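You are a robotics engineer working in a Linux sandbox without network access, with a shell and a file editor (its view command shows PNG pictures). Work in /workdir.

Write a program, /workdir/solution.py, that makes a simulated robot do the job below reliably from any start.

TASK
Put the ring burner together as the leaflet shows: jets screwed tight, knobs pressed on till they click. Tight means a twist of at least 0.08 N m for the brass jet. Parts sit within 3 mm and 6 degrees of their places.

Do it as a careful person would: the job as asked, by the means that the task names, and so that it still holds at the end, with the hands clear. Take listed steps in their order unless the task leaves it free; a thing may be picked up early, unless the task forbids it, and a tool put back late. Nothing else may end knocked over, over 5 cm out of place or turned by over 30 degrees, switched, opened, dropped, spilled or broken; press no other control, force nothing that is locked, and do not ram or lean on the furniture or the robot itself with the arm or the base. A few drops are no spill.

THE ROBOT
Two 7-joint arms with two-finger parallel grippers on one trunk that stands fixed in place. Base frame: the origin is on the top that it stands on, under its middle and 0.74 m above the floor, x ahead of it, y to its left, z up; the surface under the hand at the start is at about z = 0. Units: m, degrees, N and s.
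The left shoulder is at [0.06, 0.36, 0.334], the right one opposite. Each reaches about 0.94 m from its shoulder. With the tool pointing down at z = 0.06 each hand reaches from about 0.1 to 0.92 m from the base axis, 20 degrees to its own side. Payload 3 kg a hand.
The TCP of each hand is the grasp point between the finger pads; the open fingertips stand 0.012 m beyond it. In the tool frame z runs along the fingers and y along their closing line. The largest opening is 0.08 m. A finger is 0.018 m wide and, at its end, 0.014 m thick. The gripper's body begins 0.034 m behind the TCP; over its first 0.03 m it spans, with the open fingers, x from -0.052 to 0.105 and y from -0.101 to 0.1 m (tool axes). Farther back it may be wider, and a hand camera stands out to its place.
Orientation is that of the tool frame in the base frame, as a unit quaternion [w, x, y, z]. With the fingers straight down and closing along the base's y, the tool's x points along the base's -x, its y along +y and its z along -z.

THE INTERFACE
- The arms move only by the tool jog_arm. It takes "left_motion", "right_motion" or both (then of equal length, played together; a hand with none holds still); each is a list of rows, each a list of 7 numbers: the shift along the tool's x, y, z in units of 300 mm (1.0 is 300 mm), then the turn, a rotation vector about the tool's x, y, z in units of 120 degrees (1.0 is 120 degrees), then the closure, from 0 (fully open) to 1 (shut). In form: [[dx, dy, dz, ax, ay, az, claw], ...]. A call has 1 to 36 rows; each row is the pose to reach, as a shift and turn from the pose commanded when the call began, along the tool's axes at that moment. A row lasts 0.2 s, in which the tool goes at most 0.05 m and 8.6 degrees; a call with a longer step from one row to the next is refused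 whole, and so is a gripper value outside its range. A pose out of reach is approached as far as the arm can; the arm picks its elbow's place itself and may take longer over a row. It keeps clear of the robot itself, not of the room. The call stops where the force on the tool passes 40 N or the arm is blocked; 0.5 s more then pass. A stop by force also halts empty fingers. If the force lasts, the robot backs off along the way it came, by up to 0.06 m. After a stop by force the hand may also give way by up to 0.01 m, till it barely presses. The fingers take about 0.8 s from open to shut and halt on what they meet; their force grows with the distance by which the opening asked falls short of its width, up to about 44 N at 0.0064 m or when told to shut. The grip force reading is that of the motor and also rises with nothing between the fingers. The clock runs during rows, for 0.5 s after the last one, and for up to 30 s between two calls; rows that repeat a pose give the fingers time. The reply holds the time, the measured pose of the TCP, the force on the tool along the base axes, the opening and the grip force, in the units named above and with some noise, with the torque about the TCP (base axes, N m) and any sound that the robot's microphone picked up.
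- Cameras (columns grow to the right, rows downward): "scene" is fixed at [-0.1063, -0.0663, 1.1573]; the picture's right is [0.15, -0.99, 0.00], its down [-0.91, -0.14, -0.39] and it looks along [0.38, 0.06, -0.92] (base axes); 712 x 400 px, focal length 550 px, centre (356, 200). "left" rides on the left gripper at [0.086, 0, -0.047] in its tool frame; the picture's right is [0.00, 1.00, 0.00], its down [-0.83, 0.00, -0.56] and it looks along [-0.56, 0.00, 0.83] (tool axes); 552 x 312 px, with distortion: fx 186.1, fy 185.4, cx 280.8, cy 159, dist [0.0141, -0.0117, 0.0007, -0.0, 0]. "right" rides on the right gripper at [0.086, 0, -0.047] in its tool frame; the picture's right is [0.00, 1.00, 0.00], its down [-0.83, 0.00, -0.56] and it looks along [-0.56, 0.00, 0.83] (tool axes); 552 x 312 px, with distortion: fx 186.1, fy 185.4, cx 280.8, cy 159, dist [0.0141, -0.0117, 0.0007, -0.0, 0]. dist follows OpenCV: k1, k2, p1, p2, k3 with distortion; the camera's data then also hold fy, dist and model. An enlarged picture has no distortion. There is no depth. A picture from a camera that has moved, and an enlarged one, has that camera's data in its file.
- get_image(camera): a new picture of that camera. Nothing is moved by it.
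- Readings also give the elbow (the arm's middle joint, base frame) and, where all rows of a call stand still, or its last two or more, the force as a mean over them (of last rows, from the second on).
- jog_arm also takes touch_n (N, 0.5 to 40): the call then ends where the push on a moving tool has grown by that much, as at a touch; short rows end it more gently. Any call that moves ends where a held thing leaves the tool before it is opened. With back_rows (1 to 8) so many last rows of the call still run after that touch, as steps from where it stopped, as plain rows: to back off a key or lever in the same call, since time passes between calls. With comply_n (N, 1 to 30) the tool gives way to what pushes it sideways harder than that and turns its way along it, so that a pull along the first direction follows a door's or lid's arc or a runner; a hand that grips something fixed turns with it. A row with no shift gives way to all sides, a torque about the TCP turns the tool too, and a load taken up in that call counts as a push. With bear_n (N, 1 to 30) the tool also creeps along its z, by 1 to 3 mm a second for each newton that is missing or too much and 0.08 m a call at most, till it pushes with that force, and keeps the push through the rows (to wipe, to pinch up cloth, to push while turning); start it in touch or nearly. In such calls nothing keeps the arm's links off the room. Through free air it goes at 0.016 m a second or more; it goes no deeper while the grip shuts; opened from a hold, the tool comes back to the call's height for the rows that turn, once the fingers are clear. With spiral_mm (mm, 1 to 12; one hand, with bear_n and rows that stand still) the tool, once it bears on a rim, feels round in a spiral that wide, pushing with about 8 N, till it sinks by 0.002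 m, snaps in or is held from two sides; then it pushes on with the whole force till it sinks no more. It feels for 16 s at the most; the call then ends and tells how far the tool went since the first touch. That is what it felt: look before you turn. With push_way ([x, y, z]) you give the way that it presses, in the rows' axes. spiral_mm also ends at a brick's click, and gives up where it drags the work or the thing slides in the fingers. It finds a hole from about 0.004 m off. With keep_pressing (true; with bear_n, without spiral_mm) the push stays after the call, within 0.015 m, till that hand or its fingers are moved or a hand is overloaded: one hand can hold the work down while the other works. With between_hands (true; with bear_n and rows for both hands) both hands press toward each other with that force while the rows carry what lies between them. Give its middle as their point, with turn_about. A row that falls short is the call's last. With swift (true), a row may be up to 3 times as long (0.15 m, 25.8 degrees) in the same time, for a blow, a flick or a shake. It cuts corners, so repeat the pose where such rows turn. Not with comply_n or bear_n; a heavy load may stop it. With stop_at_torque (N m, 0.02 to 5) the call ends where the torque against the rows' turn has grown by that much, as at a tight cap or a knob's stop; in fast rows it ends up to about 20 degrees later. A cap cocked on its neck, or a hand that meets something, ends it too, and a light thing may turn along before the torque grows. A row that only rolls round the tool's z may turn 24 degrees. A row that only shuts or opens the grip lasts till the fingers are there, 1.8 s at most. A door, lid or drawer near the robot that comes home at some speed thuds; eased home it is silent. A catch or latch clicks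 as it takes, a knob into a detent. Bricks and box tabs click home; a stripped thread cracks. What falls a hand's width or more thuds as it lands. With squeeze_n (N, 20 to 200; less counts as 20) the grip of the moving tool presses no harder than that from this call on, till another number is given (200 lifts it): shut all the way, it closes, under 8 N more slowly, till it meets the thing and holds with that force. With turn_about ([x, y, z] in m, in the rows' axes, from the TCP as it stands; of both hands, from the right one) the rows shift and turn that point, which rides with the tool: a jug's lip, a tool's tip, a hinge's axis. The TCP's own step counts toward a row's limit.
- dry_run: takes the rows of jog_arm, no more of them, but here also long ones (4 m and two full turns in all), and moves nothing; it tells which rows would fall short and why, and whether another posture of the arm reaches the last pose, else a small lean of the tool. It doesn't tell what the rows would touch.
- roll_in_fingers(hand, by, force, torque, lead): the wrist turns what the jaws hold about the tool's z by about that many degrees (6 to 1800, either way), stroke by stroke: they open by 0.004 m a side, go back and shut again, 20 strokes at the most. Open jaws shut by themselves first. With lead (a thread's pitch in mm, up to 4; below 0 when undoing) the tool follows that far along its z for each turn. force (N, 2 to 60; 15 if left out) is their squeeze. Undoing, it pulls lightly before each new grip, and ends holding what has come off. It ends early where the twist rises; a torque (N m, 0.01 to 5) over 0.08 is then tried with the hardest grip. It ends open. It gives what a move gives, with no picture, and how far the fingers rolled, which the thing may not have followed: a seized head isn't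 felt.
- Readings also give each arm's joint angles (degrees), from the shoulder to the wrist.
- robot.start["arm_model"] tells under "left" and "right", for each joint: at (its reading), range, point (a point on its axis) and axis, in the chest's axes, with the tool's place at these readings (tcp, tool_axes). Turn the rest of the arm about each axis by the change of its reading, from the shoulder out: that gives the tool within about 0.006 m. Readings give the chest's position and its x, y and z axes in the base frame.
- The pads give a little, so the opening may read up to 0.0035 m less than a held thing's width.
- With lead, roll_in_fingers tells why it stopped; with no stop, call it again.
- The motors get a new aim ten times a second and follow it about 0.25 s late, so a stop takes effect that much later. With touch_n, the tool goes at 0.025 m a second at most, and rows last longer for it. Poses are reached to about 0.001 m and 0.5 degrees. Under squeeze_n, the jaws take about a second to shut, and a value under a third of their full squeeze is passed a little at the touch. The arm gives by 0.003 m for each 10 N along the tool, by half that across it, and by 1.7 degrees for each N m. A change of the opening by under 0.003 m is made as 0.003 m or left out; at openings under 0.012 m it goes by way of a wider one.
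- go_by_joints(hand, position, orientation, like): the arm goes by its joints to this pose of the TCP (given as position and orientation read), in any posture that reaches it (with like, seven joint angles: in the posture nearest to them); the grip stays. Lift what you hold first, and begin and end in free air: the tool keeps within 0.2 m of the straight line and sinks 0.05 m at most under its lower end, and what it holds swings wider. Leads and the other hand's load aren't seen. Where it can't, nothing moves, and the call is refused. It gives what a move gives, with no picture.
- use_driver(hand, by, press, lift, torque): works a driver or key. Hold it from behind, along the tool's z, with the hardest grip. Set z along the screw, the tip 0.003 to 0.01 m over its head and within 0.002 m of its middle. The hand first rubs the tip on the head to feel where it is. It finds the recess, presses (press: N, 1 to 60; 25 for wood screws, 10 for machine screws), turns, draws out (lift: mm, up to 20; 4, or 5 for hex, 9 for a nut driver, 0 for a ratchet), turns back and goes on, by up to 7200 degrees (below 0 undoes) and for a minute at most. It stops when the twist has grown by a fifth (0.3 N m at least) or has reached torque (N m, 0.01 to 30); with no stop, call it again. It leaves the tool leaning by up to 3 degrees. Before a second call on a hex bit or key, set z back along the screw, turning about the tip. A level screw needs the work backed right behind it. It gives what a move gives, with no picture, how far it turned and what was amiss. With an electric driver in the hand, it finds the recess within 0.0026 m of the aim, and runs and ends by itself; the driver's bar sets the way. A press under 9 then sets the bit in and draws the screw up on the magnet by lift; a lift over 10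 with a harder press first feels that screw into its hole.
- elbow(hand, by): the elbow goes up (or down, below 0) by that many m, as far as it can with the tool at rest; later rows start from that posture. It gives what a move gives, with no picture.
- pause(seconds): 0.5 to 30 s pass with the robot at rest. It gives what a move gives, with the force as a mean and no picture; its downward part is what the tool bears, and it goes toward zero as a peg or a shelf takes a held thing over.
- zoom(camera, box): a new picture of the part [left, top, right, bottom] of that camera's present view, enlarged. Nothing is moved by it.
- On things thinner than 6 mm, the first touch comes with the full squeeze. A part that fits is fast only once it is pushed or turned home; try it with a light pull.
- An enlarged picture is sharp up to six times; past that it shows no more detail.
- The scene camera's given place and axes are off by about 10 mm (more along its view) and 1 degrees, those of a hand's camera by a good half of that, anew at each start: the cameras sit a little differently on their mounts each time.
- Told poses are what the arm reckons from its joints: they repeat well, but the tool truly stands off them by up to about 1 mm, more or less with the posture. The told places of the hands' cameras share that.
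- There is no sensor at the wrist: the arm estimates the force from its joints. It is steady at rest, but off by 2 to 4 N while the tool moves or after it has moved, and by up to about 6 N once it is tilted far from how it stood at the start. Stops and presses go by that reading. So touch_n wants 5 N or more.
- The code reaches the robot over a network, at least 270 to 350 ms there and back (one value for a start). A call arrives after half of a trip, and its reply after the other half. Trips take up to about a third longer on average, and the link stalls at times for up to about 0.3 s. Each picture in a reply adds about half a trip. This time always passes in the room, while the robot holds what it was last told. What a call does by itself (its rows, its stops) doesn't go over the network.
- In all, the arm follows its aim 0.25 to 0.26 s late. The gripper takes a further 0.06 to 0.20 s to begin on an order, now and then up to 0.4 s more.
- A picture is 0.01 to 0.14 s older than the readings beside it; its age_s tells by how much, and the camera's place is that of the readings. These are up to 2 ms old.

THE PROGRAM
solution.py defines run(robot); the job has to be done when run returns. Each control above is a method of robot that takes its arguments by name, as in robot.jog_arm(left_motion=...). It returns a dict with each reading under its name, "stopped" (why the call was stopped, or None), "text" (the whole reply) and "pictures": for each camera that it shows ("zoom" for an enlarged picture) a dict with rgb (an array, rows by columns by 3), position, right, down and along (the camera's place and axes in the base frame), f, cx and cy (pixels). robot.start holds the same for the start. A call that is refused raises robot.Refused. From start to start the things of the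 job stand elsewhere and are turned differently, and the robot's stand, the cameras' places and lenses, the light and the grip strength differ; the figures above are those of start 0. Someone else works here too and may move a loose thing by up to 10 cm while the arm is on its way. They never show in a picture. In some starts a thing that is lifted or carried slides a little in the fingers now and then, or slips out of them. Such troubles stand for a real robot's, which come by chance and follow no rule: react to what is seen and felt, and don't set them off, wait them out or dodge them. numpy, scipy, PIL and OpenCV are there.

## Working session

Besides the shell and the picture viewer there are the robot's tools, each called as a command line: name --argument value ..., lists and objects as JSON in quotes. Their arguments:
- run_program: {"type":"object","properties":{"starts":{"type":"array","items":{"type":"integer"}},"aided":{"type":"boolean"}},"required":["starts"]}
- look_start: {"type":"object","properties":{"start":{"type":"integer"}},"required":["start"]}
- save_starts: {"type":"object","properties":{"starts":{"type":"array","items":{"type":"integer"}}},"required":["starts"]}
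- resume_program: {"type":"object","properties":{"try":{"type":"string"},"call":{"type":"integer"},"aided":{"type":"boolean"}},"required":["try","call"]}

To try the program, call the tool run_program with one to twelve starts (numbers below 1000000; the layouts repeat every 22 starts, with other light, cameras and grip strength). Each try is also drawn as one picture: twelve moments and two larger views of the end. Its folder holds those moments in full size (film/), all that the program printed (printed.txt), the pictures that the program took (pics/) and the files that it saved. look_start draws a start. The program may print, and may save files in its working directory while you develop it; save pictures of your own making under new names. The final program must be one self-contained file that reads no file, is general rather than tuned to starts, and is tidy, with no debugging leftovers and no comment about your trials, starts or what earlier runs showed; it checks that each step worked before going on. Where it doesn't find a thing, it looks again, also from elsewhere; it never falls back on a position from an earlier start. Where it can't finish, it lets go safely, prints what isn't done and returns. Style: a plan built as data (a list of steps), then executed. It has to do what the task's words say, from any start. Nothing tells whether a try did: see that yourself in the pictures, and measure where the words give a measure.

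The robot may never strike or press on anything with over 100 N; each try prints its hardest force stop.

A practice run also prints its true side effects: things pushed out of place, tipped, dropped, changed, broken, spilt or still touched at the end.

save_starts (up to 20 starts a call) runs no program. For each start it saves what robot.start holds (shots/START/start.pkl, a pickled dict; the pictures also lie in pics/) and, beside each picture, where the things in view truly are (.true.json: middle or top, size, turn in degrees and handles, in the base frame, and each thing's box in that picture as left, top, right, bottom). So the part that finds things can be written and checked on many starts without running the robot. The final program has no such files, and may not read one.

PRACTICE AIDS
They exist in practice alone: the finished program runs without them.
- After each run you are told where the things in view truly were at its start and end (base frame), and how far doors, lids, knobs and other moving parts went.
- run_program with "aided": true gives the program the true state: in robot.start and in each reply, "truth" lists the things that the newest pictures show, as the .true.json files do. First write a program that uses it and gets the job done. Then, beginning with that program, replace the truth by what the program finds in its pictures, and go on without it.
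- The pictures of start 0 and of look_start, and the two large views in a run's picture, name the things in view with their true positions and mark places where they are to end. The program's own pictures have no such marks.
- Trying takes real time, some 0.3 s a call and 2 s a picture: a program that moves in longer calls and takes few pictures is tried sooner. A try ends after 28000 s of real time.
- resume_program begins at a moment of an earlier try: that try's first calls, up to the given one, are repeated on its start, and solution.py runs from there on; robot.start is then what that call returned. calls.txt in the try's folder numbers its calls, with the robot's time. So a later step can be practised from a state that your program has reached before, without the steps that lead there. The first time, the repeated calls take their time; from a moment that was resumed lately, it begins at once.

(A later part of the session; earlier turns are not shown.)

```bash
cd /workdir && cat src/b_shapes.py src/g_search.py; cat vdev.py; cat hook.py; cat mk.py
```

```text
# ---------------------------------------------------------------- the parts (mm, standing on z = 0)

BOARD_TOP = 10 * MM
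STUDS = [(0, 0), (0, -68), (0, 68)]
STEMS = [(-143, -34), (-143, 34)]
SOCKETS = [mm(R=turn(Z, bearing)) @ mm(112.4) for bearing in (-135, 135, -45, 45)]
ON_EDGE = mm(R=turn(X, 90))


def lathe(*profile, step=1.5):
    return Shape([Lathe(profile)], step=step)


BOARD = Shape([block(-190, 150, -440, 440, -10, 0), block(-189, 149, -439, 439, -50, -1)], step=6)
LEAFLET = Shape([Prism([[(152, -10), (304, 253), (330, 253), (330, -10)]], (-213, 213), ON_EDGE)], step=30)
ABOVE_ITS_FOOT = mm(20, 0, 35)
FITTINGS = Shape(
    [Lathe([(0, 19.7), (11.9, 19.7), (11.9, 26.2), (10.5, 28), (3.8, 28), (3.8, 36.2), (0, 36.2)], mm(*at))
     for at in STUDS]
    + [Prism([polygon(11.1, 6)], (27.9, 36), mm(*at)) for at in STEMS]
    + [Lathe([(0, 36), (3.9, 36), (3.9, 47), (2.9, 48), (0, 48)], mm(*at)) for at in STEMS]
    + [Lathe([(0, 54.3), (4.2, 54.3), (4.2, 87), (0, 87)], mm(-143.5, 0, 20.3) @ ON_EDGE)])
FRAME = Shape(
    [Lathe([(0, 0), (115, 0), (115, 14), (127.4, 14), (127.4, 19.7), (0, 19.7)]),
     block(-164.1, -115.5, -54.3, 54.3, 0, 27.9), *FITTINGS.solids]
    + [Prism([rectangle(-15.3, 15.3, -9.3, 9.3), rectangle(-12.4, 12.4, -6.4, 6.4)], (19.7, 62), at)
       for at in SOCKETS])

JET = lathe((4.5, 0), (8.35, 0), (8.35, 11.6), (8.35, 15.4), (3, 23.9), (0.7, 23.9), (0.7, 10), (4.5, 10), step=0.8)
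TUBE = lathe((12.5, 0), (22, 0), (22, 3.2), (18, 3.2), (18, 54.4), (17, 55.4), (14, 55.4), (14, 61.5),
             (12.5, 62.6), (9.3, 62.6), (9.3, 40), (12.5, 36))
COLLAR = lathe((19, 0), (21.8, 0), (21.8, 18), (19, 18))
CUP = lathe((14.7, 0), (28, 0), (28, 17.3), (25, 17.3), (24.1, 16.3), (24.1, 7), (16.2, 7), (14.7, 5.3))
CAP = lathe((0, 0), (23, 0), (23, 5), (28.1, 5), (28.1, 12.6), (21.5, 17.6), (0, 18))
KNOB = lathe((4, 0), (16.6, 0), (16.6, 13.3), (15.4, 13.3), (15.4, 19.8), (0, 21.5), (0, 12), (4, 12))
BURNER_RING = Shape(
    [Lathe([(46.7, 0), (89.8, 0), (89.8, 18), (86.5, 18), (86.5, 8), (49.9, 8), (49.9, 18), (46.7, 18)])],
    [Lathe([(0, -9), (14.6, -9), (14.6, 0), (14.6, 8), (14.6, 19), (0, 19)], mm(0, y)) for y in (-68, 68)], step=3)
FLAME_RING = lathe((50.5, 0), (86, 0), (86, 6), (90, 6), (90, 10), (84, 15.8), (52, 15.8), (46, 10),
                   (46, 6), (50.5, 6), step=3)
SUPPORT = Shape([Prism([[(-10.5, 0), (10.5, 0), (10.5, 86.6), (5.8, 92), (-52, 92), (-52, 82.4), (-10.5, 72.7)]],
                       (-4.8, 4.8), ON_EDGE)])
HOLDER = Shape([Prism([rectangle(-15.5, 15.5, -9.5, 9.5), rectangle(-11.5, 11.5, -6, 6)], (0, 22))])

# ---------------------------------------------------------------- the hand (mm, tool frame)

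SIDEWAYS = mm(R=np.c_[Y, Z, X])
FINGER = Shape([Prism([[(0, 12), (13, 12), (15, 9), (15, -4), (26, -23), (26, -34), (0, -34)]], (-9, 9), SIDEWAYS)])
PALM = Shape([Prism([[(-20, -34), (20, -34), (32, -70), (32, -100), (-32, -100), (-32, -70)]], (-90, 90), ON_EDGE),
              *(Prism([[(-20, 90 * end), (20, 90 * end), (12, 102 * end), (-12, 102 * end)]], (-100, -34))
                for end in (1, -1)),
              Prism([[(-26, -41), (-45, -41), (-52, -48), (-52, -86), (-26, -86)]], (-21, 21), ON_EDGE),
              Prism([[(66, -60), (90, -46), (99, -52), (105, -62), (75, -90), (30, -100), (30, -86)]],
                    (-14, 14), ON_EDGE)], step=5)
CAMERA = mm(86, 0, -47, np.c_[Y, (-0.8269, 0, -0.5624), (-0.5624, 0, 0.8269)])


def finger_places(gap):
    return [pose(side * gap / 2 * Y, turn(Z, 90 - 90 * side)) for side in (1, -1)]
# ---------------------------------------------------------------- finding things

CELL = 20 * MM
# A way of resting: the orientation, how many degrees the tilt may be off it, how much to believe in it,
# and whether it takes something to lean on.
Attitude = namedtuple("Attitude", "R play belief leaning", defaults=(False,))
Guess = namedtuple("Guess", "score T attitude")
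LEVEL, OVERTURNED = Attitude(np.eye(3), 0.3, 1.0), Attitude(turn(Y, 180), 3, 0.75)


def attitudes(R, step, *traits):
    return [Attitude(turn(Z, yaw) @ R, *traits) for yaw in range(0, 360, step)]


def round_attitudes(lying):
    """Those of a small round part whose axis has that tilt when it lies on its side."""
    return (LEVEL, OVERTURNED, *attitudes(turn(Y, 20), 45, 8, 0.92, True),
            *attitudes(turn(Y, 44), 45, 8, 0.88, True), *attitudes(turn(Y, lying), 15, 4, 1.0))


RING_ATTITUDES = (LEVEL, OVERTURNED, *attitudes(turn(Y, 6), 90, 4, 0.9, True))
# A pan support stands, lies on a face, or rests on its back, on its top or on both its ends.
SUPPORT_ATTITUDES = (*attitudes(np.eye(3), 12, 0.4, 1), *attitudes(turn(X, 90), 12, 4, 0.8),
                     *attitudes(turn(X, -90), 12, 4, 0.8), *attitudes(turn(Y, 90), 12, 2, 0.7),
                     *attitudes(turn(Y, 180), 12, 2, 0.55), *attitudes(turn(Y, -63.3), 12, 2, 0.7))


def find_frame(views):
    """Roughly where the frame stands, from the pattern of its brass studs and stems."""
    marks = []
    for view in views:
        _, _, stats, middles = cv2.connectedComponentsWithStats(view.colours["brass"].astype(np.uint8))
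        for area, point in zip(stats[1:, cv2.CC_STAT_AREA], view.cast(middles[1:], 40 * MM)):
            if 150 < area / (MM * view.scale(point)) ** 2 < 900:
                marks.append(point * (1, 1, 0))
    pattern, guesses = np.c_[STUDS + STEMS, np.zeros(5)] * MM, []
    for a, b in itertools.permutations(marks, 2):
        if abs(np.linalg.norm(b - a) - np.linalg.norm(pattern[2] - pattern[1])) < 12 * MM:
            T = pose((a + b) / 2, np.c_[np.cross(unit(b - a), Z), unit(b - a), Z])
            guesses.append((cKDTree(marks).query(apply(T, pattern))[0].max(), shifted(T, BOARD_TOP * Z)))
    miss, T = min(guesses, key=lambda guess: guess[0], default=(np.inf, None))
    return T if miss < 14 * MM else None


def floors(places, bodies):
    """The points above these places of the table on which something could rest."""
    columns = np.insert(places, 2, 0, axis=1)[:, None] + np.arange(-1, 150, 2)[:, None] * MM * Z
    solid = (clearance(columns[..., None, :], bodies) < 0) | (columns[..., 2] < 0)
    top = solid[:, :-8] & ~np.any([solid[:, k:k - 8 or None] for k in range(1, 9)], axis=0)
    return columns[:, :-8][top] + MM * Z


def resting(shape, R, point):
    """The pose with that orientation in which the shape rests above the point."""
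    return pose(point - (*R[:2] @ shape.middle, (shape.creases[0] @ R[2]).min()), R)


def holder_under(T):
    """The pose of the holder in which a pan support stands at T."""
    return resting(HOLDER, swing(T[:3, 2], Z) @ T[:3, :3], np.r_[T[:2, 3], BOARD_TOP])


def guesses(kind, views, spots):
    """Scored first guesses at the poses of things of that kind that rest near the spots."""
    shape, hints = kind.shape, [view.hints(kind.colour) for view in views]
    probes = shape.skin()[::len(shape.skin()) // 40]
    for attitude in kind.attitudes:
        rest = resting(shape, attitude.R, np.zeros(3))
        shown, hinted = np.zeros((2, len(spots), len(views)), bool)
        for index, (view, away) in enumerate(zip(views, hints)):
            near = view.holds(spots, -shape.radius * view.scale(view.cast(view.centre, 0)))
            points = spots[near, None] + apply(rest, probes)
            inside = view.holds(points)
            columns, rows = np.moveaxis(np.clip(view.project(points), 0, view.size - 1).astype(int), -1, 0)
            close = away[rows, columns] < 0.7 * CELL * view.focus / np.linalg.norm(points - view.eye, axis=-1)
            shown[near, index] = inside.mean(1) > 0.4
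            hinted[near, index] = shown[near, index] & ((close & inside).sum(1) > 0.8 * inside.sum(1))
        for index in np.flatnonzero(hinted.sum(1) > 0.3 * shown.sum(1)):
            T, score = slide(shape, shifted(rest, spots[index]), itertools.compress(views, hinted[index]), 0.55 * CELL)
            yield Guess(score * attitude.belief, T, attitude)


def showing(views, shape, T):
    return [view for view in views if view.holds(apply(T, shape.creases[0][::20])).mean() > 0.3]


def headroom(shape, T, bodies):
    """How far a pose floats above what could carry it; below zero where it sinks in."""
    skin = apply(T, shape.skin())
    return np.minimum(clearance(skin, bodies), skin[..., 2].min(-1))


def steadiness(shape, T, bodies, leaning):
    """How believable a rest is: the middle has to be over the points that carry it, and a leaning thing propped up."""
    skin = apply(T, shape.skin())
    gaps = np.minimum(clearance(skin[:, None], bodies), skin[:, 2])
    feet = skin[gaps < gaps.min() + 1.5 * MM + 0.04 * shape.radius] - apply(T, shape.middle)
    overhang = -(feet @ circle(1, 0, 0.2)[0].T).max(0).min()
    return 0.65 if leaning and np.ptp(feet[:, 2]) < 5 * MM else np.interp(overhang, (MM, 5 * MM), (1, 0.65))


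def settle(kind, guess, views, bodies):
    """Fits a guess to the views, resting on something; gives the fitted guess and the share of its edges seen."""
    shape, play, views = kind.shape, guess.attitude.play, showing(views, kind.shape, guess.T)
    T = fit(shape, guess.T, views, certainty((8, 8, 0.5 + 0.3 * play), (play, play, 10)), bodies)[0]
    if play > 1:
        T = fit(shape, shifted(T, -headroom(shape, T, bodies) * Z), views, certainty((8, 8, 0.5), (play, play, 10)),
                bodies, reaches=(1.6, 0.9, 0.5))[0]
    share, count, cover = agreement(shape, T, views, bodies, kind.colour)
    share *= abs(headroom(shape, T, bodies)) < 4 * MM
    belief = guess.attitude.belief * steadiness(shape, T, bodies, guess.attitude.leaning)
    return Guess(share * np.sqrt(count) * belief, T, guess.attitude), share * min(1.0, cover / 0.6)


def unlike(kind, A, B):
    degrees = angle(A[:3, 2], B[:3, 2]) if len(kind.turns) > 1 else apart(A, B)[1]
    return degrees > 17 or abs(A[2, 3] - B[2, 3]) > 6 * MM


def turned_right(kind, T, views, bodies):
    """Settles a round thing's turn about its axis: by its holes, or else with its y axis level."""
    shape, axis = kind.shape, T[:3, 2] * (-1 if kind.reversible and T[2, 2] < 0 else 1)
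    if shape.bores and views:
        views = showing(views, shape, T)
        T = max((T @ mm(R=turn(Z, degrees)) for degrees in range(0, 180, 2)), key=lambda U: slide(shape, U, views, 0)[1])
        return fit(shape, T, views, certainty((2, 2, 0.5), (0.5, 0.5, 3)), bodies)[0]
    if len(kind.turns) <= 2:
        return T
    heading = np.degrees(np.arctan2(axis[1], axis[0])) if np.hypot(*axis[:2]) > 0.02 else 0
    R = swing(turn(Z, heading) @ turn(Y, angle(axis, Z)) @ Z, axis) @ turn(Z, heading) @ turn(Y, angle(axis, Z))
    return pose(apply(T, shape.middle * Z) - R @ (shape.middle * Z), R)


def explain(views, kind, T):
    for view in views:
        if view.holds(apply(T, kind.shape.creases[0])).any():
            view.explain(kind.shape, T, {"grey": ["black"], "black": []}.get(kind.colour, [kind.colour]))


def search(kind, count, views, places, bodies, expected=None):
    """The poses of up to so many things of that kind near the places; the views no longer show them afterwards."""
    shape, bodies, found, misses = kind.shape, list(bodies), [], 0
    spots = np.vstack([floors(places + step, bodies) - (*step, 0) for step in CELL * square(1)[[1, 3, 4, 5, 7]]])
    ranked = sorted(guesses(kind, views, np.unique(spots.round(4), axis=0)), key=lambda guess: -guess.score)
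    ranked = [guess for guess in ranked if guess.score > 0]
    if expected is not None:
        nearest = min(kind.attitudes, key=lambda attitude: angle(attitude.R[:, 2], expected[:3, 2]))
        ranked.append(Guess(0, expected, nearest._replace(belief=1.1 * nearest.belief)))
    while ranked and len(found) < count and misses < 6:
        middles = np.array([apply(guess.T, shape.middle) for guess in ranked])
        near = np.linalg.norm(middles - middles[0], axis=1) < min(shape.radius, 25 * MM)
        rivals = []
        for guess in itertools.compress(ranked, near):
            if guess.T is expected or (len(rivals) < 7 and guess.score > 0.6 * ranked[0].score
                                       and all(unlike(kind, guess.T, rival.T) for rival in rivals)):
                rivals.append(guess)
        ranked = list(itertools.compress(ranked, ~near))
        best, share = max((settle(kind, rival, views, bodies) for rival in rivals), key=lambda pair: pair[0].score)
        if share < (0.3 if kind.colour == "grey" else 0.18):
            misses += 1
            continue
        found.append(turned_right(kind, best.T, views, bodies))
        bodies.append((shape, found[-1]))
        explain(views, kind, found[-1])
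        ranked = [guess for guess in ranked if clearance(apply(guess.T, shape.skin()[::7]), bodies[-1:]) > 0]
    return found
import sys; sys.path.insert(0,'/workdir')
import dev,pickle,time,types; dev.load(globals())
class Rb:
    class Refused(Exception): pass
def mkview(p,arms):
    p=dict(p); p['rgb']=cv2.imdecode(p['rgb'],1) if p['rgb'].ndim<3 else p['rgb']; a=arms[p['hand']]; a.T,a.q,a.gap=p['T'],p['q'],p['gap']
    v=View(p,a); v.rgb=p['rgb']; v.tag=p['tag']; v.p=p; return v
def survey(s,tags=None):
    d=pickle.load(open(f'/workdir/data/survey{s}.pkl','rb')); r=Rb(); r.start=d['start']; arms={h:Arm(r,h) for h in('left','right')}
    return r,arms,[mkview(p,arms) for p in d['log'] if tags is None or p['tag'] in tags],d['truth']
def bright(im,sc=1):
    im=(255*np.clip(im/np.percentile(im,99.5),0,1)**0.75).astype(np.uint8)
    return cv2.resize(im,None,fx=sc,fy=sc,interpolation=cv2.INTER_CUBIC) if sc!=1 else im
def overlay(v,items,sc=2,bodies=()):
    im=bright(v.rgb,sc).copy()
    for sh,T,*c in items:
        p,t=sh.edges(apply(inverse(T),v.eye)); P=apply(T,p); P=P[v.sees(P,bodies)]; u=(v.project(P)+0.5)*sc-0.5
        for a in np.round(u).astype(int): im[a[1]:a[1]+1+(sc>2),a[0]:a[0]+1+(sc>2)]=c[0] if c else (0,255,0)
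    return im
def crop(v,sh,T,size=300,extra=(),bodies=()):
    m=apply(T,sh.middle); c=v.project(m); r=sh.radius*v.scale(m)*1.25
    sc=int(max(1,min(6,round(size/2/r)))); im=overlay(v,[(sh,T),*extra],sc,bodies); c=(np.clip(c,0,v.size)*sc).astype(int)+size; im=cv2.copyMakeBorder(im,size,size,size,size,cv2.BORDER_CONSTANT)
    return im[c[1]-size//2:c[1]+size//2,c[0]-size//2:c[0]+size//2].copy()
def fy(tr): return [t for t in tr if t['name']=='burner frame'][0]['centre'][1]
def vec(T): return np.r_[T[:3,3]*1000,np.degrees(spin_vector(T[:3,:3]))].round(2)
def tune(make,par,free,obs,reaches=(1.5,1.0,0.7,0.5,0.4),sig=1.0):
    """obs: list of dict(views,T,prior,expected,bodies). refines named dims (mm) of make(**par)"""
    par=dict(par)
    def alledges(sh,eye):
        f=[(apply(s.at,p),t@s.at[:3,:3].T) for s in sh.solids+sh.bores for p,t in [s.creases(0.2*MM)]]
        return joined(f)
    for reach in reaches:
        sh=make(**par); alts=[]
        for k in free:
            q=dict(par); q[k]+=0.05; alts.append(make(**q))
        base=alledges(sh,None); tb=cKDTree(np.c_[base[0],base[1]*2e-3])
        fine=[alledges(a,None) for a in alts]; trees=[cKDTree(np.c_[p,t*2e-3]) for p,t in fine]
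        n=len(free); A=np.eye(n)/sig**2; B=np.zeros(n); rs=[]
        for o in obs:
            T,_=fit(sh,o['T'],o['views'],o['prior'],o.get('bodies',()),o.get('expected'),reaches=(reach,)); o['T']=T
            H=np.zeros((6+n,6+n)); g=np.zeros(6+n); H[:6,:6]=o['prior']
            if o.get('expected') is not None: g[:6]=-o['prior']@offset(sh,T,o['expected'])
            for v in o['views']:
                P,Tn=v.outline(sh,T,o.get('bodies',()))
                if len(P)<13: continue
                i,e,w,sl=v.matches(sh,T,(P,Tn),reach*MM); J=np.zeros((len(i),6+n)); J[:,:3]=sl; J[:,3:6]=np.cross((P[i]-sh.middle)@T[:3,:3].T,sl)
                eye=apply(inverse(T),v.eye); F=np.c_[P,Tn*2e-3]; oncrease=tb.query(F)[0]<0.25*MM
                for k,a in enumerate(alts):
                    j=trees[k].query(F)[1]; D=fine[k][0][j]-P; tt=fine[k][1][j]
                    if not oncrease.all():
                        c=[(apply(s.at,p),t@s.at[:3,:3].T) for s in a.solids for p,t in s.contours(apply(s.back,eye),sh.step)]
                        if c:
                            cp,ct=joined(c); j=cKDTree(cp).query(P[~oncrease])[1]; D[~oncrease]=cp[j]-P[~oncrease]; tt[~oncrease]=ct[j]
                    D-=tt*np.sum(D*tt,1)[:,None]; D[np.linalg.norm(D,axis=1)>0.12*MM]=0
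                    J[:,6+k]=np.sum((D[i]@T[:3,:3].T)*sl,1)/0.05
                H+=J.T@(J*w[:,None]); g+=J.T@(w*e); rs.append((np.sum(w*e**2),w.sum()))
            K=H[6:,:6]@np.linalg.inv(H[:6,:6]); A+=H[6:,6:]-K@H[:6,6:]; B+=g[6:]-K@g[:6]
        x=np.linalg.solve(A,B)*1.3
        for k,d in zip(free,x): par[k]=round(float(par[k]+d),2)
        rs=np.sum(rs,0); print(reach,'rms',round(np.sqrt(rs[0]/rs[1]),3),'w',round(rs[1]),' '.join(f'{k}={par[k]}' for k in free),flush=True)
    return par

def calibrated(s,tags=None):
    r,arms,V,tr=survey(s,tags); Fs={}
    for h,a in arms.items(): a.mount,Fs[h]=pickle.load(open(f'/workdir/data/mount{s}{h}.pkl','rb'))
    return r,arms,V,tr,Fs
def closeups():
    r,arms,V,tr,Fs=calibrated(0,['none']); out={}
    for run in ('006','009'):
        for p in pickle.load(open(f'/workdir/runs/{run}_start0/log.pkl','rb')):
            if p['f']<200: continue
            p=dict(p,T=np.eye(4),q=Room.parked(arms[p['hand']])); out.setdefault(p['tag'],[]).append(mkview(p,arms))
    return out,Fs

import json,glob
def records(run,s):
    R=pickle.load(open(f'/workdir/runs/{run}_start{s}/views.pkl','rb'))
    ref=[int(l.split()[0]) for l in open(f'/workdir/runs/{run}_start{s}/log.txt') if 'REFUSED' in l]
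    for r in R: r['dir']=f'/workdir/runs/{run}_start{s}'; r['s']=s; r['m']=r['n']-sum(k<=r['n'] for k in ref)
    return R
def replay(r,back=0):
    """(job,arm,view) of a logged record; back: an earlier picture at the same pose"""
    rb=Rb(); rb.start=pickle.load(open(f'/workdir/data/survey{r["s"]%22}.pkl','rb'))['start']; job=Job(rb,build_plan()); room=job.room; arm=room.arms[r['hand']=='right']
    arm.T,arm.q,arm.gap,arm.mount=r['T'],r['q'],r['gap'],r['mount']; room.other(arm).q=r['oq']; room.frame=r['frame']; room.board=r.get('board',r['frame']); room.holders=r['holders']
    room.things=[Thing(KINDS[k],T,f) for k,T,f in r['things']]
    if r['held']: arm.held=Thing(KINDS[r['held'][0]],None); arm.held_at=r['held'][1]
    zs=[int(l.split()[0]) for l in open(r['dir']+'/calls.txt') if 'zoom' in l]; fs=sorted(glob.glob(r['dir']+'/pics/*_zoom.json'),key=lambda f:int(f.split('/')[-1].split('_')[0]))
    f=fs[sum(z<=r['m'] for z in zs)-1-back]; p=json.load(open(f)); p['rgb']=cv2.imread(f[:-4]+'png')[:,:,::-1].copy()
    v=View(p,arm); v.rgb=p['rgb']; return job,arm,v
def sheet(recs,out,cols=3,sc=1,plain=False):
    ims=[]
    for r in recs:
        job,arm,v=replay(r,1 if r['tag']=='seat' else 0)
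        im=overlay(v,[(KINDS[r['kind']].shape,r['pose'])] if r['pose'] is not None and not plain else [],sc).copy()
        cv2.putText(im,f"{r['s']}:{r['n']} {r['tag']} {r['kind']}",(4,14),0,0.5,(255,255,0)); ims.append(im)
    dev.montage(out,ims,cols)
def topdown(room,out,centre=(0.36,-0.1),half=0.7,extra=(),size=900):
    im=np.full((size,size,3),255,np.uint8); P=[]
    for sh,T in list(room.bodies())+list(extra):
        if sh is WALL: continue
        p=apply(T,sh.skin(4*MM if sh not in(BOARD,LEAFLET) else 12*MM)); P.append(p[(p[:,2]<0.25)&(p[:,2]>-0.001)])
    P=np.vstack(P); P=P[np.argsort(P[:,2])]; col=cv2.applyColorMap((np.clip(P[:,2]/0.14,0,1)*255).astype(np.uint8)[:,None],cv2.COLORMAP_JET)[:,0]
    uv=np.c_[(centre[1]-P[:,1])/half,(centre[0]-P[:,0])/half]*size/2+size/2
    for (u,v),c in zip(uv.astype(int),col): cv2.circle(im,(int(u),int(v)),max(1,int(0.002/half*size/2)),tuple(map(int,c)),-1)
    if out: cv2.imwrite(out,im)
    return im

import re
def run_views(run,s,first,last):
    """(job, views) of the zooms between two calls of a run; the room is that of the last record before"""
    R=records(run,s); r=[x for x in R if x['n']<first][-1]; job,_,_=replay(r); room=job.room
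    for a in room.arms:
        a.mount=[x for x in R if x['hand']==a.name][0]['mount']; a.held=None
    d=r['dir']; zs=[int(l.split()[0]) for l in open(d+'/calls.txt') if 'zoom' in l]
    fs=sorted(glob.glob(d+'/pics/*_zoom.json'),key=lambda f:int(f.split('/')[-1].split('_')[0]))
    qs={}
    for l in open(d+'/log.txt'):
        m=re.match(r'\s*(\d+)\s+\S+\s+\. go_b (\w).* q(\S+) off',l)
        if m: qs[int(m[1])]=(m[2],np.radians([float(x) for x in m[3].split(',')]))
    V=[]
    for n,f in zip(zs,fs):
        if first<=n<=last:
            h,q=qs[max(k for k in qs if k<n)]; a=room.arms[h=='r']; a.q=q*a.links.signs; a.gap=0.08
            p=json.load(open(f)); p['rgb']=cv2.imread(f[:-4]+'png')[:,:,::-1].copy(); v=View(p,a); v.rgb=p['rgb']; v.n=n; V.append(v)
    return job,V
# ---- dev hook (not part of the final program)
import base64, pickle, time, traceback, zlib
DEV = pickle.loads(zlib.decompress(base64.b85decode(DEVDATA)))
NAMES={'mixing tube':'tube','copper air collar':'collar','burner ring':'burner ring','centre burner cup':'cup','brass flame ring':'flame ring','brass flame cap':'flame cap','pan support':'pan support','brass jet':'jet'}
class D: n=0; t=0; truth=[]; views=[]; depth=0; f=open('log.txt','w'); job=None; cpu=time.process_time()
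def log(*a): print(f'{D.n:4d} {D.t:6.1f} '+' '*D.depth+' '.join(map(str,a)),file=D.f,flush=True)
def f3(v): return '('+' '.join(f'{x*1000:.1f}' for x in v)+')'
def fT(T): return 'None' if T is None else f3(T[:3,3])+f' t{angle(T[:3,2],Z):.1f}'
class Spy:
    def __init__(s,r): s.r=r; s.start=r.start; s.Refused=r.Refused
    def __getattr__(s,name):
        def call(**k):
            D.n+=1
            try: rep=getattr(s.r,name)(**k)
            except s.Refused as e: log('REFUSED',name,e,np.round(k.get('like',0)).astype(int).tolist()); raise
            D.t=rep.get('time',D.t)
            if rep.get('truth'): D.truth=rep['truth']
            if name not in('zoom','dry_run'):
                h=k.get('hand') or ('left' if 'left_motion' in k else 'right')
                opt={a:(np.round(b,2).tolist() if a=='push_way' else b) for a,b in k.items() if a not in('left_motion','right_motion','hand','position','orientation','like')}
                w,*xyz=rep[h+'_orientation']; R=Rotation.from_quat([*xyz,w]).as_matrix()
                extra=[l for l in rep['text'].split('\n') if not any(l.startswith(p) for p in("head pan","left joints","right joints",'left_','right_','time','chest','truth'))]
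                log('.',name[:4],h[0],len(k.get(h+'_motion',[])) or '',opt or '',f3(rep[h+'_position']),f't{angle(R[:,2],-Z):.0f}','F',np.round(rep[h+'_contact_force']).astype(int).tolist(),f"g{rep[h+'_finger_gap']*1000:.1f}",'q'+','.join(str(round(x)) for x in rep[h+'_joint angles'])+f" off{np.abs(np.subtract(rep[h+'_joint angles'],k['like'])).max():.0f}" if name=='go_by_joints' else '',rep['stopped'] or '',' '.join(extra)[:400])
            return rep
        return call
def versus(kind,T):
    tt=[x for x in D.truth if isinstance(x,dict) and NAMES.get(x['name'])==kind.name]
    if T is None or not tt: return ''
    m=apply(T,kind.shape.middle); b=min(tt,key=lambda x:np.linalg.norm(m-x['centre']))
    return f"err {f3(m-b['centre'])} true tilt {b['tilt']}" if np.linalg.norm(m-b['centre'])<0.04 else 'no truth near'
def note(tag,arm,kind,T):
    D.views.append(dict(n=D.n,tag=tag,hand=arm.name,T=arm.T,q=arm.q,gap=arm.gap,mount=arm.mount,kind=kind.name,pose=T,frame=D.job.room.frame,board=D.job.room.board,held=arm.held and (arm.held.kind.name,arm.held_at),
        things=[(t.kind.name,t.T,t.fitted) for t in D.job.room.things],holders=list(D.job.room.holders),oq=D.job.room.other(arm).q,truth=D.truth))
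    pickle.dump(D.views,open('views.pkl','wb'))
def trace(cls,name,after=None):
    raw=cls.__dict__[name]; fn=getattr(cls,name)
    def w(*a,**k):
        log('>',name,*[x.name for x in a if isinstance(x,Step)]); D.depth+=1; r=None; t=time.process_time()
        try: r=fn(*a,**k); return r
        except Setback as e: log('! '+str(e)); raise
        finally:
            D.depth-=1
            if after:
                try: after(r,*a[1:])
                except Exception as e: log('hook',repr(e))
            if time.process_time()-t>8: log('< cpu',name,round(time.process_time()-t))
    setattr(cls,name,w)
def a_spot(r,arm,th): log('= spot',fT(th.T),versus(th.kind,th.T)); note('spot',arm,th.kind,th.T)
def a_held(r,arm): T=arm.T@arm.held_at; log('= held',f3(arm.held_at[:3,3]),np.degrees(arm.held_at[:3,2]).round(1),versus(arm.held.kind,T)); note('held',arm,arm.held.kind,T)
def a_seat(r,arm,step): log('= seat off',f3(r[:3,3]-(D.job.room.frame@step.seat)[:3,3])); note('seat',arm,step.kind,r)
def a_check(r,arm,step,th): log('= check',th.T is not None and f3(th.T[:3,3]-(D.job.room.frame@step.seat)[:3,3]),fT(th.T),versus(th.kind,th.T)); note('check',arm,th.kind,th.T)
def a_plan(r,*a): log('= plan',*((r[0].arm.name,f'cost {r[0].cost:.1f} final',f3(r[0].final[:3,3]),f'tilt {np.degrees(np.arcsin(r[0].final[2,0])):.0f} gap {r[0].gap*1000:.0f}','q',np.degrees(r[0].q).round().astype(int).tolist()) if r and r[0] else ['none']))
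for n,a in dict(take_stock=None,spot=a_spot,measure_held=a_held,measure_seat=a_seat,grasp=None,let_go=None,set_down=None,bring=None,lower=None,check=a_check,fit_part=None).items(): trace(Job,n,a)
trace(Job,'taking',a_plan)
trace(Job,'follow_frame',lambda r,v: log('= frame moved',r,fT(D.job.room.frame)))
_agree=agreement
def agreement(shape,T,views,*a,**k):
    r=_agree(shape,T,views,*a,**k)
    if shape is FRAME and a: log(f'= frame share {r[0]:.2f}/{r[1]:.0f}')
    return r
real_run=run
def run(robot):
    t0=time.time(); key=tuple(np.round(robot.start['left_position'],3))+tuple(np.round(robot.start['right_position'],3)); c=DEV.get(key); spy=Spy(robot); init=Job.__init__; carry=Job.carry_out
    def new_init(s,*a):
        init(s,*a); D.job=s
        if c and CACHE:
            for arm in s.room.arms: arm.mount=c['mount'][arm.name]
            s.room.board=s.room.frame=c['frame']
            for name,Ts in c['found'].items():
                for T in Ts:
                    s.room.things.append(Thing(KINDS[name],T))
                    if name=='pan support': s.room.holders.append(resting(HOLDER,swing(T[:3,2],Z)@T[:3,:3],np.r_[T[:2,3],BOARD_TOP]))
    def new_carry(s,step):
        if c and c['s'] in ONLY and not any(w in step.name for w in ONLY[c['s']]): return
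        if time.time()-t0>LIMIT: raise Setback('dev time limit')
        try: carry(s,step)
        except Setback as e:
            if not GO_ON: raise
            print('GIVEN UP',step.name,e)
    Job.__init__=new_init; Job.carry_out=new_carry
    try: real_run(spy)
    except Exception: print(traceback.format_exc()[-900:]); log(traceback.format_exc())
    print(f'real {time.time()-t0:.0f} cpu {time.process_time()-D.cpu:.0f} sim {D.t:.0f} calls {D.n}')
"""python mk.py 'python settings' : builds solution.py with the dev hook"""
import sys,pickle,zlib,base64,numpy as np,dev,os
dev.load(globals(),'a')
if not os.path.exists('data/keys.pkl'):
    K={}
    for s in range(22):
        st=pickle.load(open(f'data/survey{s}.pkl','rb'))['start']; K[s]=tuple(np.round(st['left_position'],3))+tuple(np.round(st['right_position'],3))
    pickle.dump(K,open('data/keys.pkl','wb'))
K=pickle.load(open('data/keys.pkl','rb')); assert len(set(K.values()))==22; C={}
for s in range(22):
    m={h:pickle.load(open(f'data/mount{s}{h}.pkl','rb')) for h in('left','right')}
    C[K[s]]=dict(s=s,mount={h:m[h][0] for h in m},frame=blend(m['left'][1],m['right'][1],[.5])[0],found=pickle.load(open(f'data/found{s}.pkl','rb')))
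s=dev.source()+f"\n\nDEVDATA={base64.b85encode(zlib.compress(pickle.dumps(C)))!r}\nCACHE=True; GO_ON=True; ONLY={{}}; LIMIT=3000\n"+open('hook.py').read()+'\n'+'\n'.join(sys.argv[1:])+'\n'
compile(s,'solution.py','exec'); open('solution.py','w').write(s); print('built',len(s))
```

```bash
cd /workdir && cat src/d_vision.py; cat tmp/t63.py; cat tmp/t55.py
```

```text
# ---------------------------------------------------------------- pictures

HUES = {"red": (-20, 9), "copper": (9, 30), "brass": (30, 60)}
MARGIN = 32
GRID = 1.5 * MM


def square(count):
    """All whole steps in a plane up to that many each way."""
    return np.indices((2 * count + 1,) * 2).reshape(2, -1).T - count


def blurred(image, sigma):
    return cv2.GaussianBlur(image, (0, 0), sigma)


class View:
    """A picture of a hand camera, reduced to its edges and its colours."""

    def __init__(self, picture, arm):
        axes = Rotation.from_matrix(np.c_[picture["right"], picture["down"], picture["along"]]).as_matrix()
        self.told, self.arm, self.gap = pose(picture["position"], axes), arm, arm.gap
        self.tool = self.told @ inverse(CAMERA)
        self.focus, self.centre = picture["f"], np.array([picture["cx"], picture["cy"]]) - 0.5
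        self.size = np.array(picture["rgb"].shape[1::-1])
        self.hand = [(FINGER, self.tool @ T) for T in finger_places(arm.gap)] + [(PALM, self.tool)]
        self.balls = arm.links.balls(arm.q)[UPPER_BALLS]
        image = blurred(picture["rgb"].astype(np.float32), 1.0)
        self.find_edges(2.2 * image - 1.2 * image.mean(2, keepdims=True))
        self.find_colours(image)
        self.fields = {}

    def find_edges(self, image):
        across, down = (cv2.Sobel(image, -1, dx, 1 - dx, scale=1 / 8) for dx in (1, 0))
        xx, xy, yy = ((a * b).mean(2) for a, b in ((across, across), (across, down), (down, down)))
        slope = np.sqrt((xx + yy + np.hypot(xx - yy, 2 * xy)) / 2)
        heading = np.arctan2(blurred(2 * xy, 1.0), blurred(xx - yy, 1.0)) / 2
        rows, columns = np.indices(slope.shape, np.float32)
        before, after, far_before, far_after = (
            cv2.remap(slope, columns + step * np.cos(heading), rows + step * np.sin(heading), cv2.INTER_LINEAR,
                      borderMode=cv2.BORDER_REPLICATE) for step in (-1, 1, -3, 3))
        light = np.sqrt(image.mean(2) + 10)
        sharpness = (slope - np.minimum(far_before, far_after)) / light
        grain = np.median(slope / light) + 0.01
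        weight = np.clip((sharpness / grain - 1.5) / 4, 0, 1)
        ridge = (slope > before) & (slope >= after) & (weight > 0)
        ridge[:3] = ridge[-3:] = ridge[:, :3] = ridge[:, -3:] = False
        self.headings, self.weights = heading[ridge], weight[ridge]
        offset = (before - after)[ridge] / (2 * (before + after - 2 * slope)[ridge])
        self.edgels = np.c_[columns[ridge] + offset * np.cos(self.headings), rows[ridge] + offset * np.sin(self.headings)]

    def find_colours(self, image):
        hue, saturation, value = cv2.split(cv2.cvtColor(image, cv2.COLOR_RGB2HSV))
        hue = (hue + 180) % 360 - 180
        vivid = (saturation > 0.42) & (saturation * value > 14)
        self.colours = {name: vivid & (hue >= low) & (hue < high) for name, (low, high) in HUES.items()}
        self.colours["grey"] = ~vivid
        width = int(np.clip(34 * MM * self.scale(self.cast(self.centre, 40 * MM)), 51, 251))
        around = cv2.morphologyEx(value, cv2.MORPH_CLOSE, np.ones((width, width), np.uint8))
        self.colours["black"] = ~vivid & (value < 0.5 * around)

    @property
    def camera(self):
        return self.told @ self.arm.mount

    @property
    def eye(self):
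        return self.camera[:3, 3]

    def project(self, points):
        seen = apply(inverse(self.camera), points)
        return self.centre + self.focus * seen[..., :2] / np.maximum(seen[..., 2:], 5 * MM)

    def cast(self, pixels, height):
        """The points at that height which the pixels show."""
        rays = np.insert((pixels - self.centre) / self.focus, 2, 1, axis=-1) @ self.camera[:3, :3].T
        return self.eye + rays * (height - self.eye[2]) / np.minimum(rays[..., 2:], -0.05)

    def scale(self, point):
        """Pixels for each metre at the point."""
        return self.focus / np.linalg.norm(point - self.eye)

    def holds(self, points, border=4):
        pixels = self.project(points)
        return np.all((pixels >= border) & (pixels < self.size - border), axis=-1)

    def sees(self, points, bodies):
        """Which points are in the picture and not behind the bodies or the robot."""
        seen = self.holds(points)
        way, far = unit(points - self.eye), np.linalg.norm(points - self.eye, axis=1)
        along = np.clip(way @ (self.balls - self.eye).T, 0, far[:, None])
        misses = np.linalg.norm(self.eye + along[..., None] * way[:, None] - self.balls, axis=2)
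        seen &= (misses > BALL_RADIUS[UPPER_BALLS]).all(1)
        for shape, T in self.hand + list(bodies):
            back = inverse(T)
            seen[seen] = ~shape.hides(apply(back, points[seen]), apply(back, self.eye))
        return seen

    def outline(self, shape, T, bodies):
        """Points and tangents, in the shape's frame, of those of its edges that this picture can show."""
        thin = max(1, int(2.5 / (shape.step * self.scale(apply(T, shape.middle)))))
        points, tangents = shape.edges(apply(inverse(T), self.eye), thin)
        seen = self.sees(apply(T, points), bodies)
        return points[seen], tangents[seen]

    def draw(self, T, points, tangents):
        """Pixels, normals' headings and foreshortening of a shape's edge points."""
        points, tangents = apply(T, points), tangents @ T[:3, :3].T
        pixels = self.project(points)
        way = self.project(points + 0.1 * MM * tangents) - pixels
        along = np.sum(tangents * unit(points - self.eye), axis=1)
        return pixels, np.arctan2(-way[:, 0], way[:, 1]), np.sqrt(np.maximum(1 - along ** 2, 0))

    def field(self, cell):
        """The edges on a grid of that many pixels, as complex numbers with their doubled heading."""
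        if cell not in self.fields:
            grid = np.zeros((*self.size[::-1], 2), np.float32)
            columns, rows = np.round(self.edgels).astype(int).T
            grid[rows, columns] = self.weights[:, None] * np.c_[np.cos(2 * self.headings), np.sin(2 * self.headings)]
            sigma = 0.3 + 0.6 * cell
            grid = (2.7 * sigma * blurred(grid, sigma))[::cell, ::cell] @ np.array([1, 1j], np.complex64)
            self.fields[cell] = np.pad(grid / np.maximum(1, np.abs(grid)), 2 * MARGIN)
        return self.fields[cell]

    def answers(self, pixels, headings, lengths, cell, shifts):
        """For each shift on the grid, how many of the edge points the picture bears out."""
        field = self.field(cell)
        at = np.clip(np.round(pixels / cell).astype(int) + 2 * MARGIN, MARGIN, np.array(field.shape[::-1]) - MARGIN - 1)
        strides = np.array([1, field.shape[1]])
        found = field.ravel()[at @ strides + (shifts @ strides)[:, None]]
        return (found @ (lengths * np.exp(-2j * headings)).astype(np.complex64)).real

    def matches(self, shape, T, outline, reach):
        """Pairs the picture's edges with a shape's: the outline's index, the error in pixels, the weight, the slope."""
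        pixels, headings, _ = self.draw(T, *outline)
        points, scale = apply(T, outline[0]), self.scale(apply(T, shape.middle))
        reach, spacing = max(reach * scale, 1.3), max(shape.step * scale, 2.5)
        near = np.all((self.edgels > pixels.min(0) - reach) & (self.edgels < pixels.max(0) + reach), axis=1)
        edgels, found = self.edgels[near], self.headings[near]
        lever = 1.2 * np.hypot(reach, spacing)
        tree = cKDTree(np.c_[pixels, lever * np.cos(2 * headings), lever * np.sin(2 * headings)])
        index = tree.query(np.c_[edgels, lever * np.cos(2 * found), lever * np.sin(2 * found)], 4)[1]
        normals = np.c_[np.cos(headings), np.sin(headings)]
        offsets = edgels[:, None] - pixels[index]
        errors = np.sum(offsets * normals[index], axis=2)
        aside = np.maximum(np.sum(offsets ** 2, axis=2) - errors ** 2, 0) / spacing ** 2
        misfit = (errors / reach) ** 2 + aside ** 2 + (2 * np.sin(found[:, None] - headings[index])) ** 2
        best = np.arange(len(index)), misfit.argmin(1)
        weights = self.weights[near] * np.maximum(1 - misfit[best], 0) ** 2 / (2 + 20 * (0.1 * MM * scale) ** 2)
        slopes = np.stack([np.sum((self.project(points + 1e-5 * way) - pixels) * normals, axis=1) / 1e-5
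                           for way in np.eye(3)], -1)
        return index[best], errors[best], weights, slopes[index[best]]

    def covered(self, shape, T):
        """The pixels on or close to the shape."""
        pixels = np.indices(self.size[::-1] // 4)[::-1].reshape(2, -1).T * 4 + 1.5
        hit = shape.hides(apply(inverse(T), self.cast(pixels, -20 * MM)), apply(inverse(T), self.eye))
        hit = cv2.dilate(hit.reshape(self.size[::-1] // 4).astype(np.uint8), np.ones((3, 3)))
        return cv2.resize(hit, tuple(map(int, self.size)), interpolation=cv2.INTER_NEAREST) > 0

    def vivid(self):
        """The pixels in or next to a patch of a vivid colour."""
        patches = cv2.morphologyEx(np.any([self.colours[name] for name in HUES], axis=0).astype(np.uint8),
                                   cv2.MORPH_OPEN, np.ones((5, 5)))
        return cv2.dilate(patches, np.ones((7, 7))) > 0

    def explain(self, shape, T, colours=(), spared=False):
        """Takes out what a known body accounts for: its edges, and all that has its colours within its outline."""
        pixels, headings, _ = self.draw(T, *shape.edges(apply(inverse(T), self.eye)))
        reach = max(2.0, 0.8 * shape.step * self.scale(apply(T, shape.middle)))
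        known = cKDTree(np.c_[pixels, reach * np.cos(2 * headings), reach * np.sin(2 * headings)])
        keep = known.query(np.c_[self.edgels, reach * np.cos(2 * self.headings), reach * np.sin(2 * self.headings)],
                           distance_upper_bound=reach)[0] > reach
        spared, at = np.broadcast_to(spared, self.size[::-1]), tuple(np.round(self.edgels).astype(int).T[::-1])
        covered = self.covered(shape, T) & ~spared if colours else None
        for name in colours:
            keep &= (cv2.dilate(self.colours[name].astype(np.uint8), np.ones((3, 3))) & covered)[at] == 0
            self.colours[name] = self.colours[name] & ~covered
        keep |= spared[at]
        self.edgels, self.headings, self.weights = self.edgels[keep], self.headings[keep], self.weights[keep]
        self.fields = {}

    def hints(self, colour):
        """For each pixel, how many pixels away something of that colour is."""
        mask = self.colours[colour].astype(np.uint8)
        if colour == "grey":
            edges = np.zeros(mask.shape, np.float32)
            edges[tuple(np.round(self.edgels).astype(int).T[::-1])] = self.weights ** 2
            scale = MM * self.scale(self.cast(self.centre, 0))
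            mask &= blurred(edges, 6 * scale) * scale > 0.04
        return cv2.distanceTransform(1 - cv2.morphologyEx(mask, cv2.MORPH_OPEN, np.ones((4, 4))), cv2.DIST_L2, 3)


def slide(shape, T, views, reach):
    """The level shift of a pose within reach that the views bear out best, and its score."""
    middle, count = apply(T, shape.middle), 0
    shifts = np.insert(square(int(reach / GRID) + 1) * GRID, 2, 0, axis=1)
    scores = np.zeros(len(shifts))
    for view in views:
        cell = max(1, int(round(GRID * view.scale(middle))))
        pixels, headings, lengths = view.draw(T, *shape.sketch(apply(inverse(T), view.eye)))
        steps = np.clip(np.round((view.project(middle + shifts) - view.project(middle)) / cell), -MARGIN, MARGIN)
        scores += view.answers(pixels, headings, lengths, cell, steps.astype(int))
        count += lengths.sum()
    return shifted(T, shifts[scores.argmax()]), scores.max() / np.sqrt(count)


def certainty(shift, degrees, axes=np.eye(3)):
    """The information matrix of a pose known to so many mm and degrees along and about the axes."""
    spread = np.r_[np.broadcast_to(shift, 3) * MM, np.radians(np.broadcast_to(degrees, 3))]
    frame = np.kron(np.eye(2), axes)
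    return frame @ np.diag(spread ** -2.0) @ frame.T


def offset(shape, T, origin):
    """The step, as shift of the middle and turn, from the pose origin to T."""
    return np.r_[apply(T, shape.middle) - apply(origin, shape.middle), spin_vector(T[:3, :3] @ origin[:3, :3].T)]


def fit(shape, T, views, prior, bodies=(), expected=None, reaches=(3, 1.6, 0.9, 0.5)):
    """Draws a pose onto the views' edges while the prior holds it to the expected one; also gives its information."""
    expected, drawn_at = T if expected is None else expected, None
    for reach in reaches:
        for _ in range(6):
            if drawn_at is None or apart(T, drawn_at)[0] > 3 * MM or apart(T, drawn_at)[1] > 4:
                outlines, drawn_at = [(view, view.outline(shape, T, bodies)) for view in views], T
            H, g = prior.copy(), -prior @ offset(shape, T, expected)
            for view, outline in outlines:
                if len(outline[0]) > 12:
                    index, errors, weights, slopes = view.matches(shape, T, outline, reach * MM)
                    J = np.c_[slopes, np.cross((outline[0][index] - shape.middle) @ T[:3, :3].T, slopes)]
                    H, g = H + J.T @ (J * weights[:, None]), g + J.T @ (weights * errors)
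            step = 1.3 * np.linalg.solve(H, g)
            T = shifted(turned(T, spin(step[3:]), apply(T, shape.middle)), step[:3])
            if np.linalg.norm(step[:3]) + shape.radius * np.linalg.norm(step[3:]) < 0.08 * reach * MM:
                break
    return T, H


def agreement(shape, T, views, bodies=(), colour=None):
    """The share of a shape's edge points that the views bear out, their number, and how often it is taken in."""
    hits = total = cover = 0.0
    for view in views:
        points, tangents = shape.edges(apply(inverse(T), view.eye), thin=2)
        seen = view.sees(apply(T, points), bodies)
        if seen.sum() > 5:
            cell = max(1, int(round(0.45 * MM * view.scale(apply(T, shape.middle)))))
            pixels, headings, lengths = view.draw(T, points[seen], tangents[seen])
            borne_out = view.answers(pixels, headings, lengths, cell, square(1)).max()
            hits += borne_out * (tint(shape, T, view, bodies, colour) if colour else 1)
            total += lengths.sum()
            cover += seen.mean()
    return hits / max(total, 1), total, cover


def tint(shape, T, view, bodies, colour):
    """The share of the shape's visible surface that has the colour."""
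    points = shape.skin()[::max(1, len(shape.skin()) // 150)]
    points = apply(T, points[~shape.hides(points, apply(inverse(T), view.eye))])
    columns, rows = np.round(view.project(points[view.sees(points, bodies)])).astype(int).T
    return min(1.0, view.colours[colour][rows, columns].mean() / 0.65) if len(rows) else 1.0


def calibrate(arm, views, frame_at):
    """Sets the arm's camera mount from several views of the frame, and gives the frame's pose."""

    def unpack(x):
        return pose(x[:3], spin(x[3:6])), pose((*x[6:8], BOARD_TOP), spin(x[8] * Z))

    def residuals(x, sightings):
        mount, frame = unpack(x)
        return np.concatenate([W @ offset(FRAME, told @ mount @ T, frame) for told, T, W in sightings]
                              + [x[:3] / (8 * MM), x[3:6] / 0.015])

    for reach, depths in (30, range(-24, 25, 4)), (6, (0,)), (2, (0,)):
        sightings = []
        for view in views:
            T = max((slide(FRAME, shifted(frame_at, depth * MM * Z), [view], reach * MM) for depth in depths),
                    key=lambda found: found[1])[0]
            T, H = fit(FRAME, T, [view], certainty(10, (1, 1, 3)), reaches=(6, 4, 2.5, 1.5, 0.9, 0.5))
            if agreement(FRAME, T, [view])[0] > 0.3:
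                spread = np.linalg.inv(H) + np.linalg.inv(certainty(0.4, 0.06))
                sightings.append((view.told, inverse(view.camera) @ T, np.linalg.cholesky(np.linalg.inv(spread)).T))
        if len(sightings) < 3:
            raise Setback(f"the {arm.name} camera did not make out the frame")
        start = np.r_[np.zeros(6), frame_at[:2, 3], spin_vector(frame_at[:3, :3])[2]]
        arm.mount, frame_at = unpack(least_squares(residuals, start, args=(sightings,), x_scale=MM,
                                                   loss="soft_l1", f_scale=2).x)
    return frame_at
# caches, for many held pictures, the fitted options under several hypotheses
exec(open('/workdir/vdev.py').read())
cases=[c for c in pickle.load(open('tmp/heldcases.pkl','rb')) if c['first'] and c['true'] is not None and c['run']>='020']
rng=np.random.default_rng(0); sel=[c for c in cases if c['big']>4.5]
for k in KINDS:
    L=[c for c in cases if c['kind']==k and c['big']<=4.5]; sel+=[L[i] for i in rng.permutation(len(L))[:50 if k=='pan support' else 9]]
def stressed(shape,T,view,way,k):
    points,tangents=shape.edges(apply(inverse(T),view.eye),thin=1); seen=view.sees(apply(T,points),())
    if seen.sum()<6: return 0,1
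    cell=max(1,int(round(0.45*MM*view.scale(apply(T,shape.middle))))); pixels,headings,lengths=view.draw(T,points[seen],tangents[seen])
    lengths=lengths*(1+k*(tangents[seen]@T[:3,:3].T@way)**2)
    return view.answers(pixels,headings,lengths,cell,square(1)).max(),lengths.sum()
RC={}; out=[]
for c in sel[int(sys.argv[1])::2]:
    key=c['run'],c['s']; RC.setdefault(key,None); R=RC[key]=RC[key] or records(*key)
    r=[x for x in R if x['n']==c['n'] and x['tag']=='held'][0]; job,arm,v=replay(r); shape=KINDS[c['kind']].shape; views=[v]; axes=arm.T[:3,:3]
    good=r['held'][1] if np.linalg.norm(apply(r['held'][1],shape.middle)-c['true'])<2.8*MM else None
    nom=c['nominal'].copy(); nom[1,3]-=apply(nom,shape.middle)[1]-apply(r['held'][1],shape.middle)[1]
    if c['big']<=4.5 and good is not None: nom=blend(good,nom,[.3])[0]
    trials={'real':arm.T@nom}
    if good is not None and c['big']<=4.5: trials['slid']=shifted(arm.T@nom,rng.uniform(7,16)*MM*Z); trials['swung']=turned(arm.T@nom,turn(axes[:,1],rng.choice([-1,1])*rng.uniform(6,20)),arm.T[:3,3])
    for name,expected in trials.items():
        opts=[]
        def add(tag,start,prior,reaches):
            T=fit(shape,start,views,prior,reaches=reaches)[0]; a=agreement(shape,T,views)
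            ref=arm.T@good if good is not None else None
            e=np.linalg.norm(apply(T,shape.middle)-apply(arm.T,c['true']))/MM if ref is None else max(np.linalg.norm(apply(T,p)-apply(ref,p)) for p in (np.zeros(3),shape.middle*(0,0,2)))/MM
            opts.append((tag,a[0],a[1],e,abs(angle(T[:3,2],Z)-c['tilt']),[stressed(shape,T,v,axes[:,1],k) for k in (0,3,8)]))
        add(('same',0,0),expected,certainty((0.6,0.6,0.5),1,axes),(2,1.2,0.7,0.4))
        for slid in 4,8,12,16,20: add(('slid',slid,0),shifted(expected,-slid*MM*Z),certainty((0.6,0.6,2),1),(3,2,1.2,0.7,0.4))
        for slid,swung in itertools.product((0,6),(0,-15,15)):
            add(('free',slid,swung),shifted(turned(expected,turn(axes[:,1],swung),arm.T[:3,3]),-slid*MM*Z),certainty((3,0.6,3),(2,6,1),axes),(5,3,2,1.2,0.7,0.4))
        for swung in (-28,-20,-12,-6,6,12,20,28):
            add(('swung',0,swung),turned(expected,turn(axes[:,1],swung),arm.T[:3,3]),certainty((1,0.6,1),(1,3,1),axes),(3,2,1.2,0.7,0.4))
        out.append(dict(c,trial=name,opts=opts))
    pickle.dump(out,open(f'tmp/heldopts{sys.argv[1]}.pkl','wb'))
print(len(out))
__name__='x'; exec(open('/workdir/tmp/t16.py').read())
kind=KINDS['knob']; R=records('022',43)
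r=[x for x in R if x['n']==704 and x['tag']=='spot'][0]; job,arm,v=replay(r); room=job.room
for a in room.arms: a.q=Room.parked(a); a.T=a.aim=a.links.tool(a.q)
th=[t for t in room.things if t.kind is kind and not t.fitted][0]
F=min(pickle.load(open('data/found21.pkl','rb'))['knob'],key=lambda T:abs(T[1,3]+0.385))
poses=[('found',F)]+[(x['n'],x['pose']) for x in R if x['n'] in (698,703,704) and x['tag']=='spot']
for n,T in poses[int(sys.argv[1])::2]:
    th.T=T
    for room.daring in 0,3:
        t=time.time(); m=job.taking([th])[0]
        print(n,(T[:3,3]*1000).round(1),T[:3,2].round(2),'daring',room.daring,m and (m.arm.name,round(m.cost),(m.final[:3,3]*1000).round(),m.final[:3,2].round(2),round(m.gap*1000),np.degrees(m.q).round(),round(truebar(m.final[None])[0]*1000)),round(time.time()-t),flush=True)
        if m: break
```

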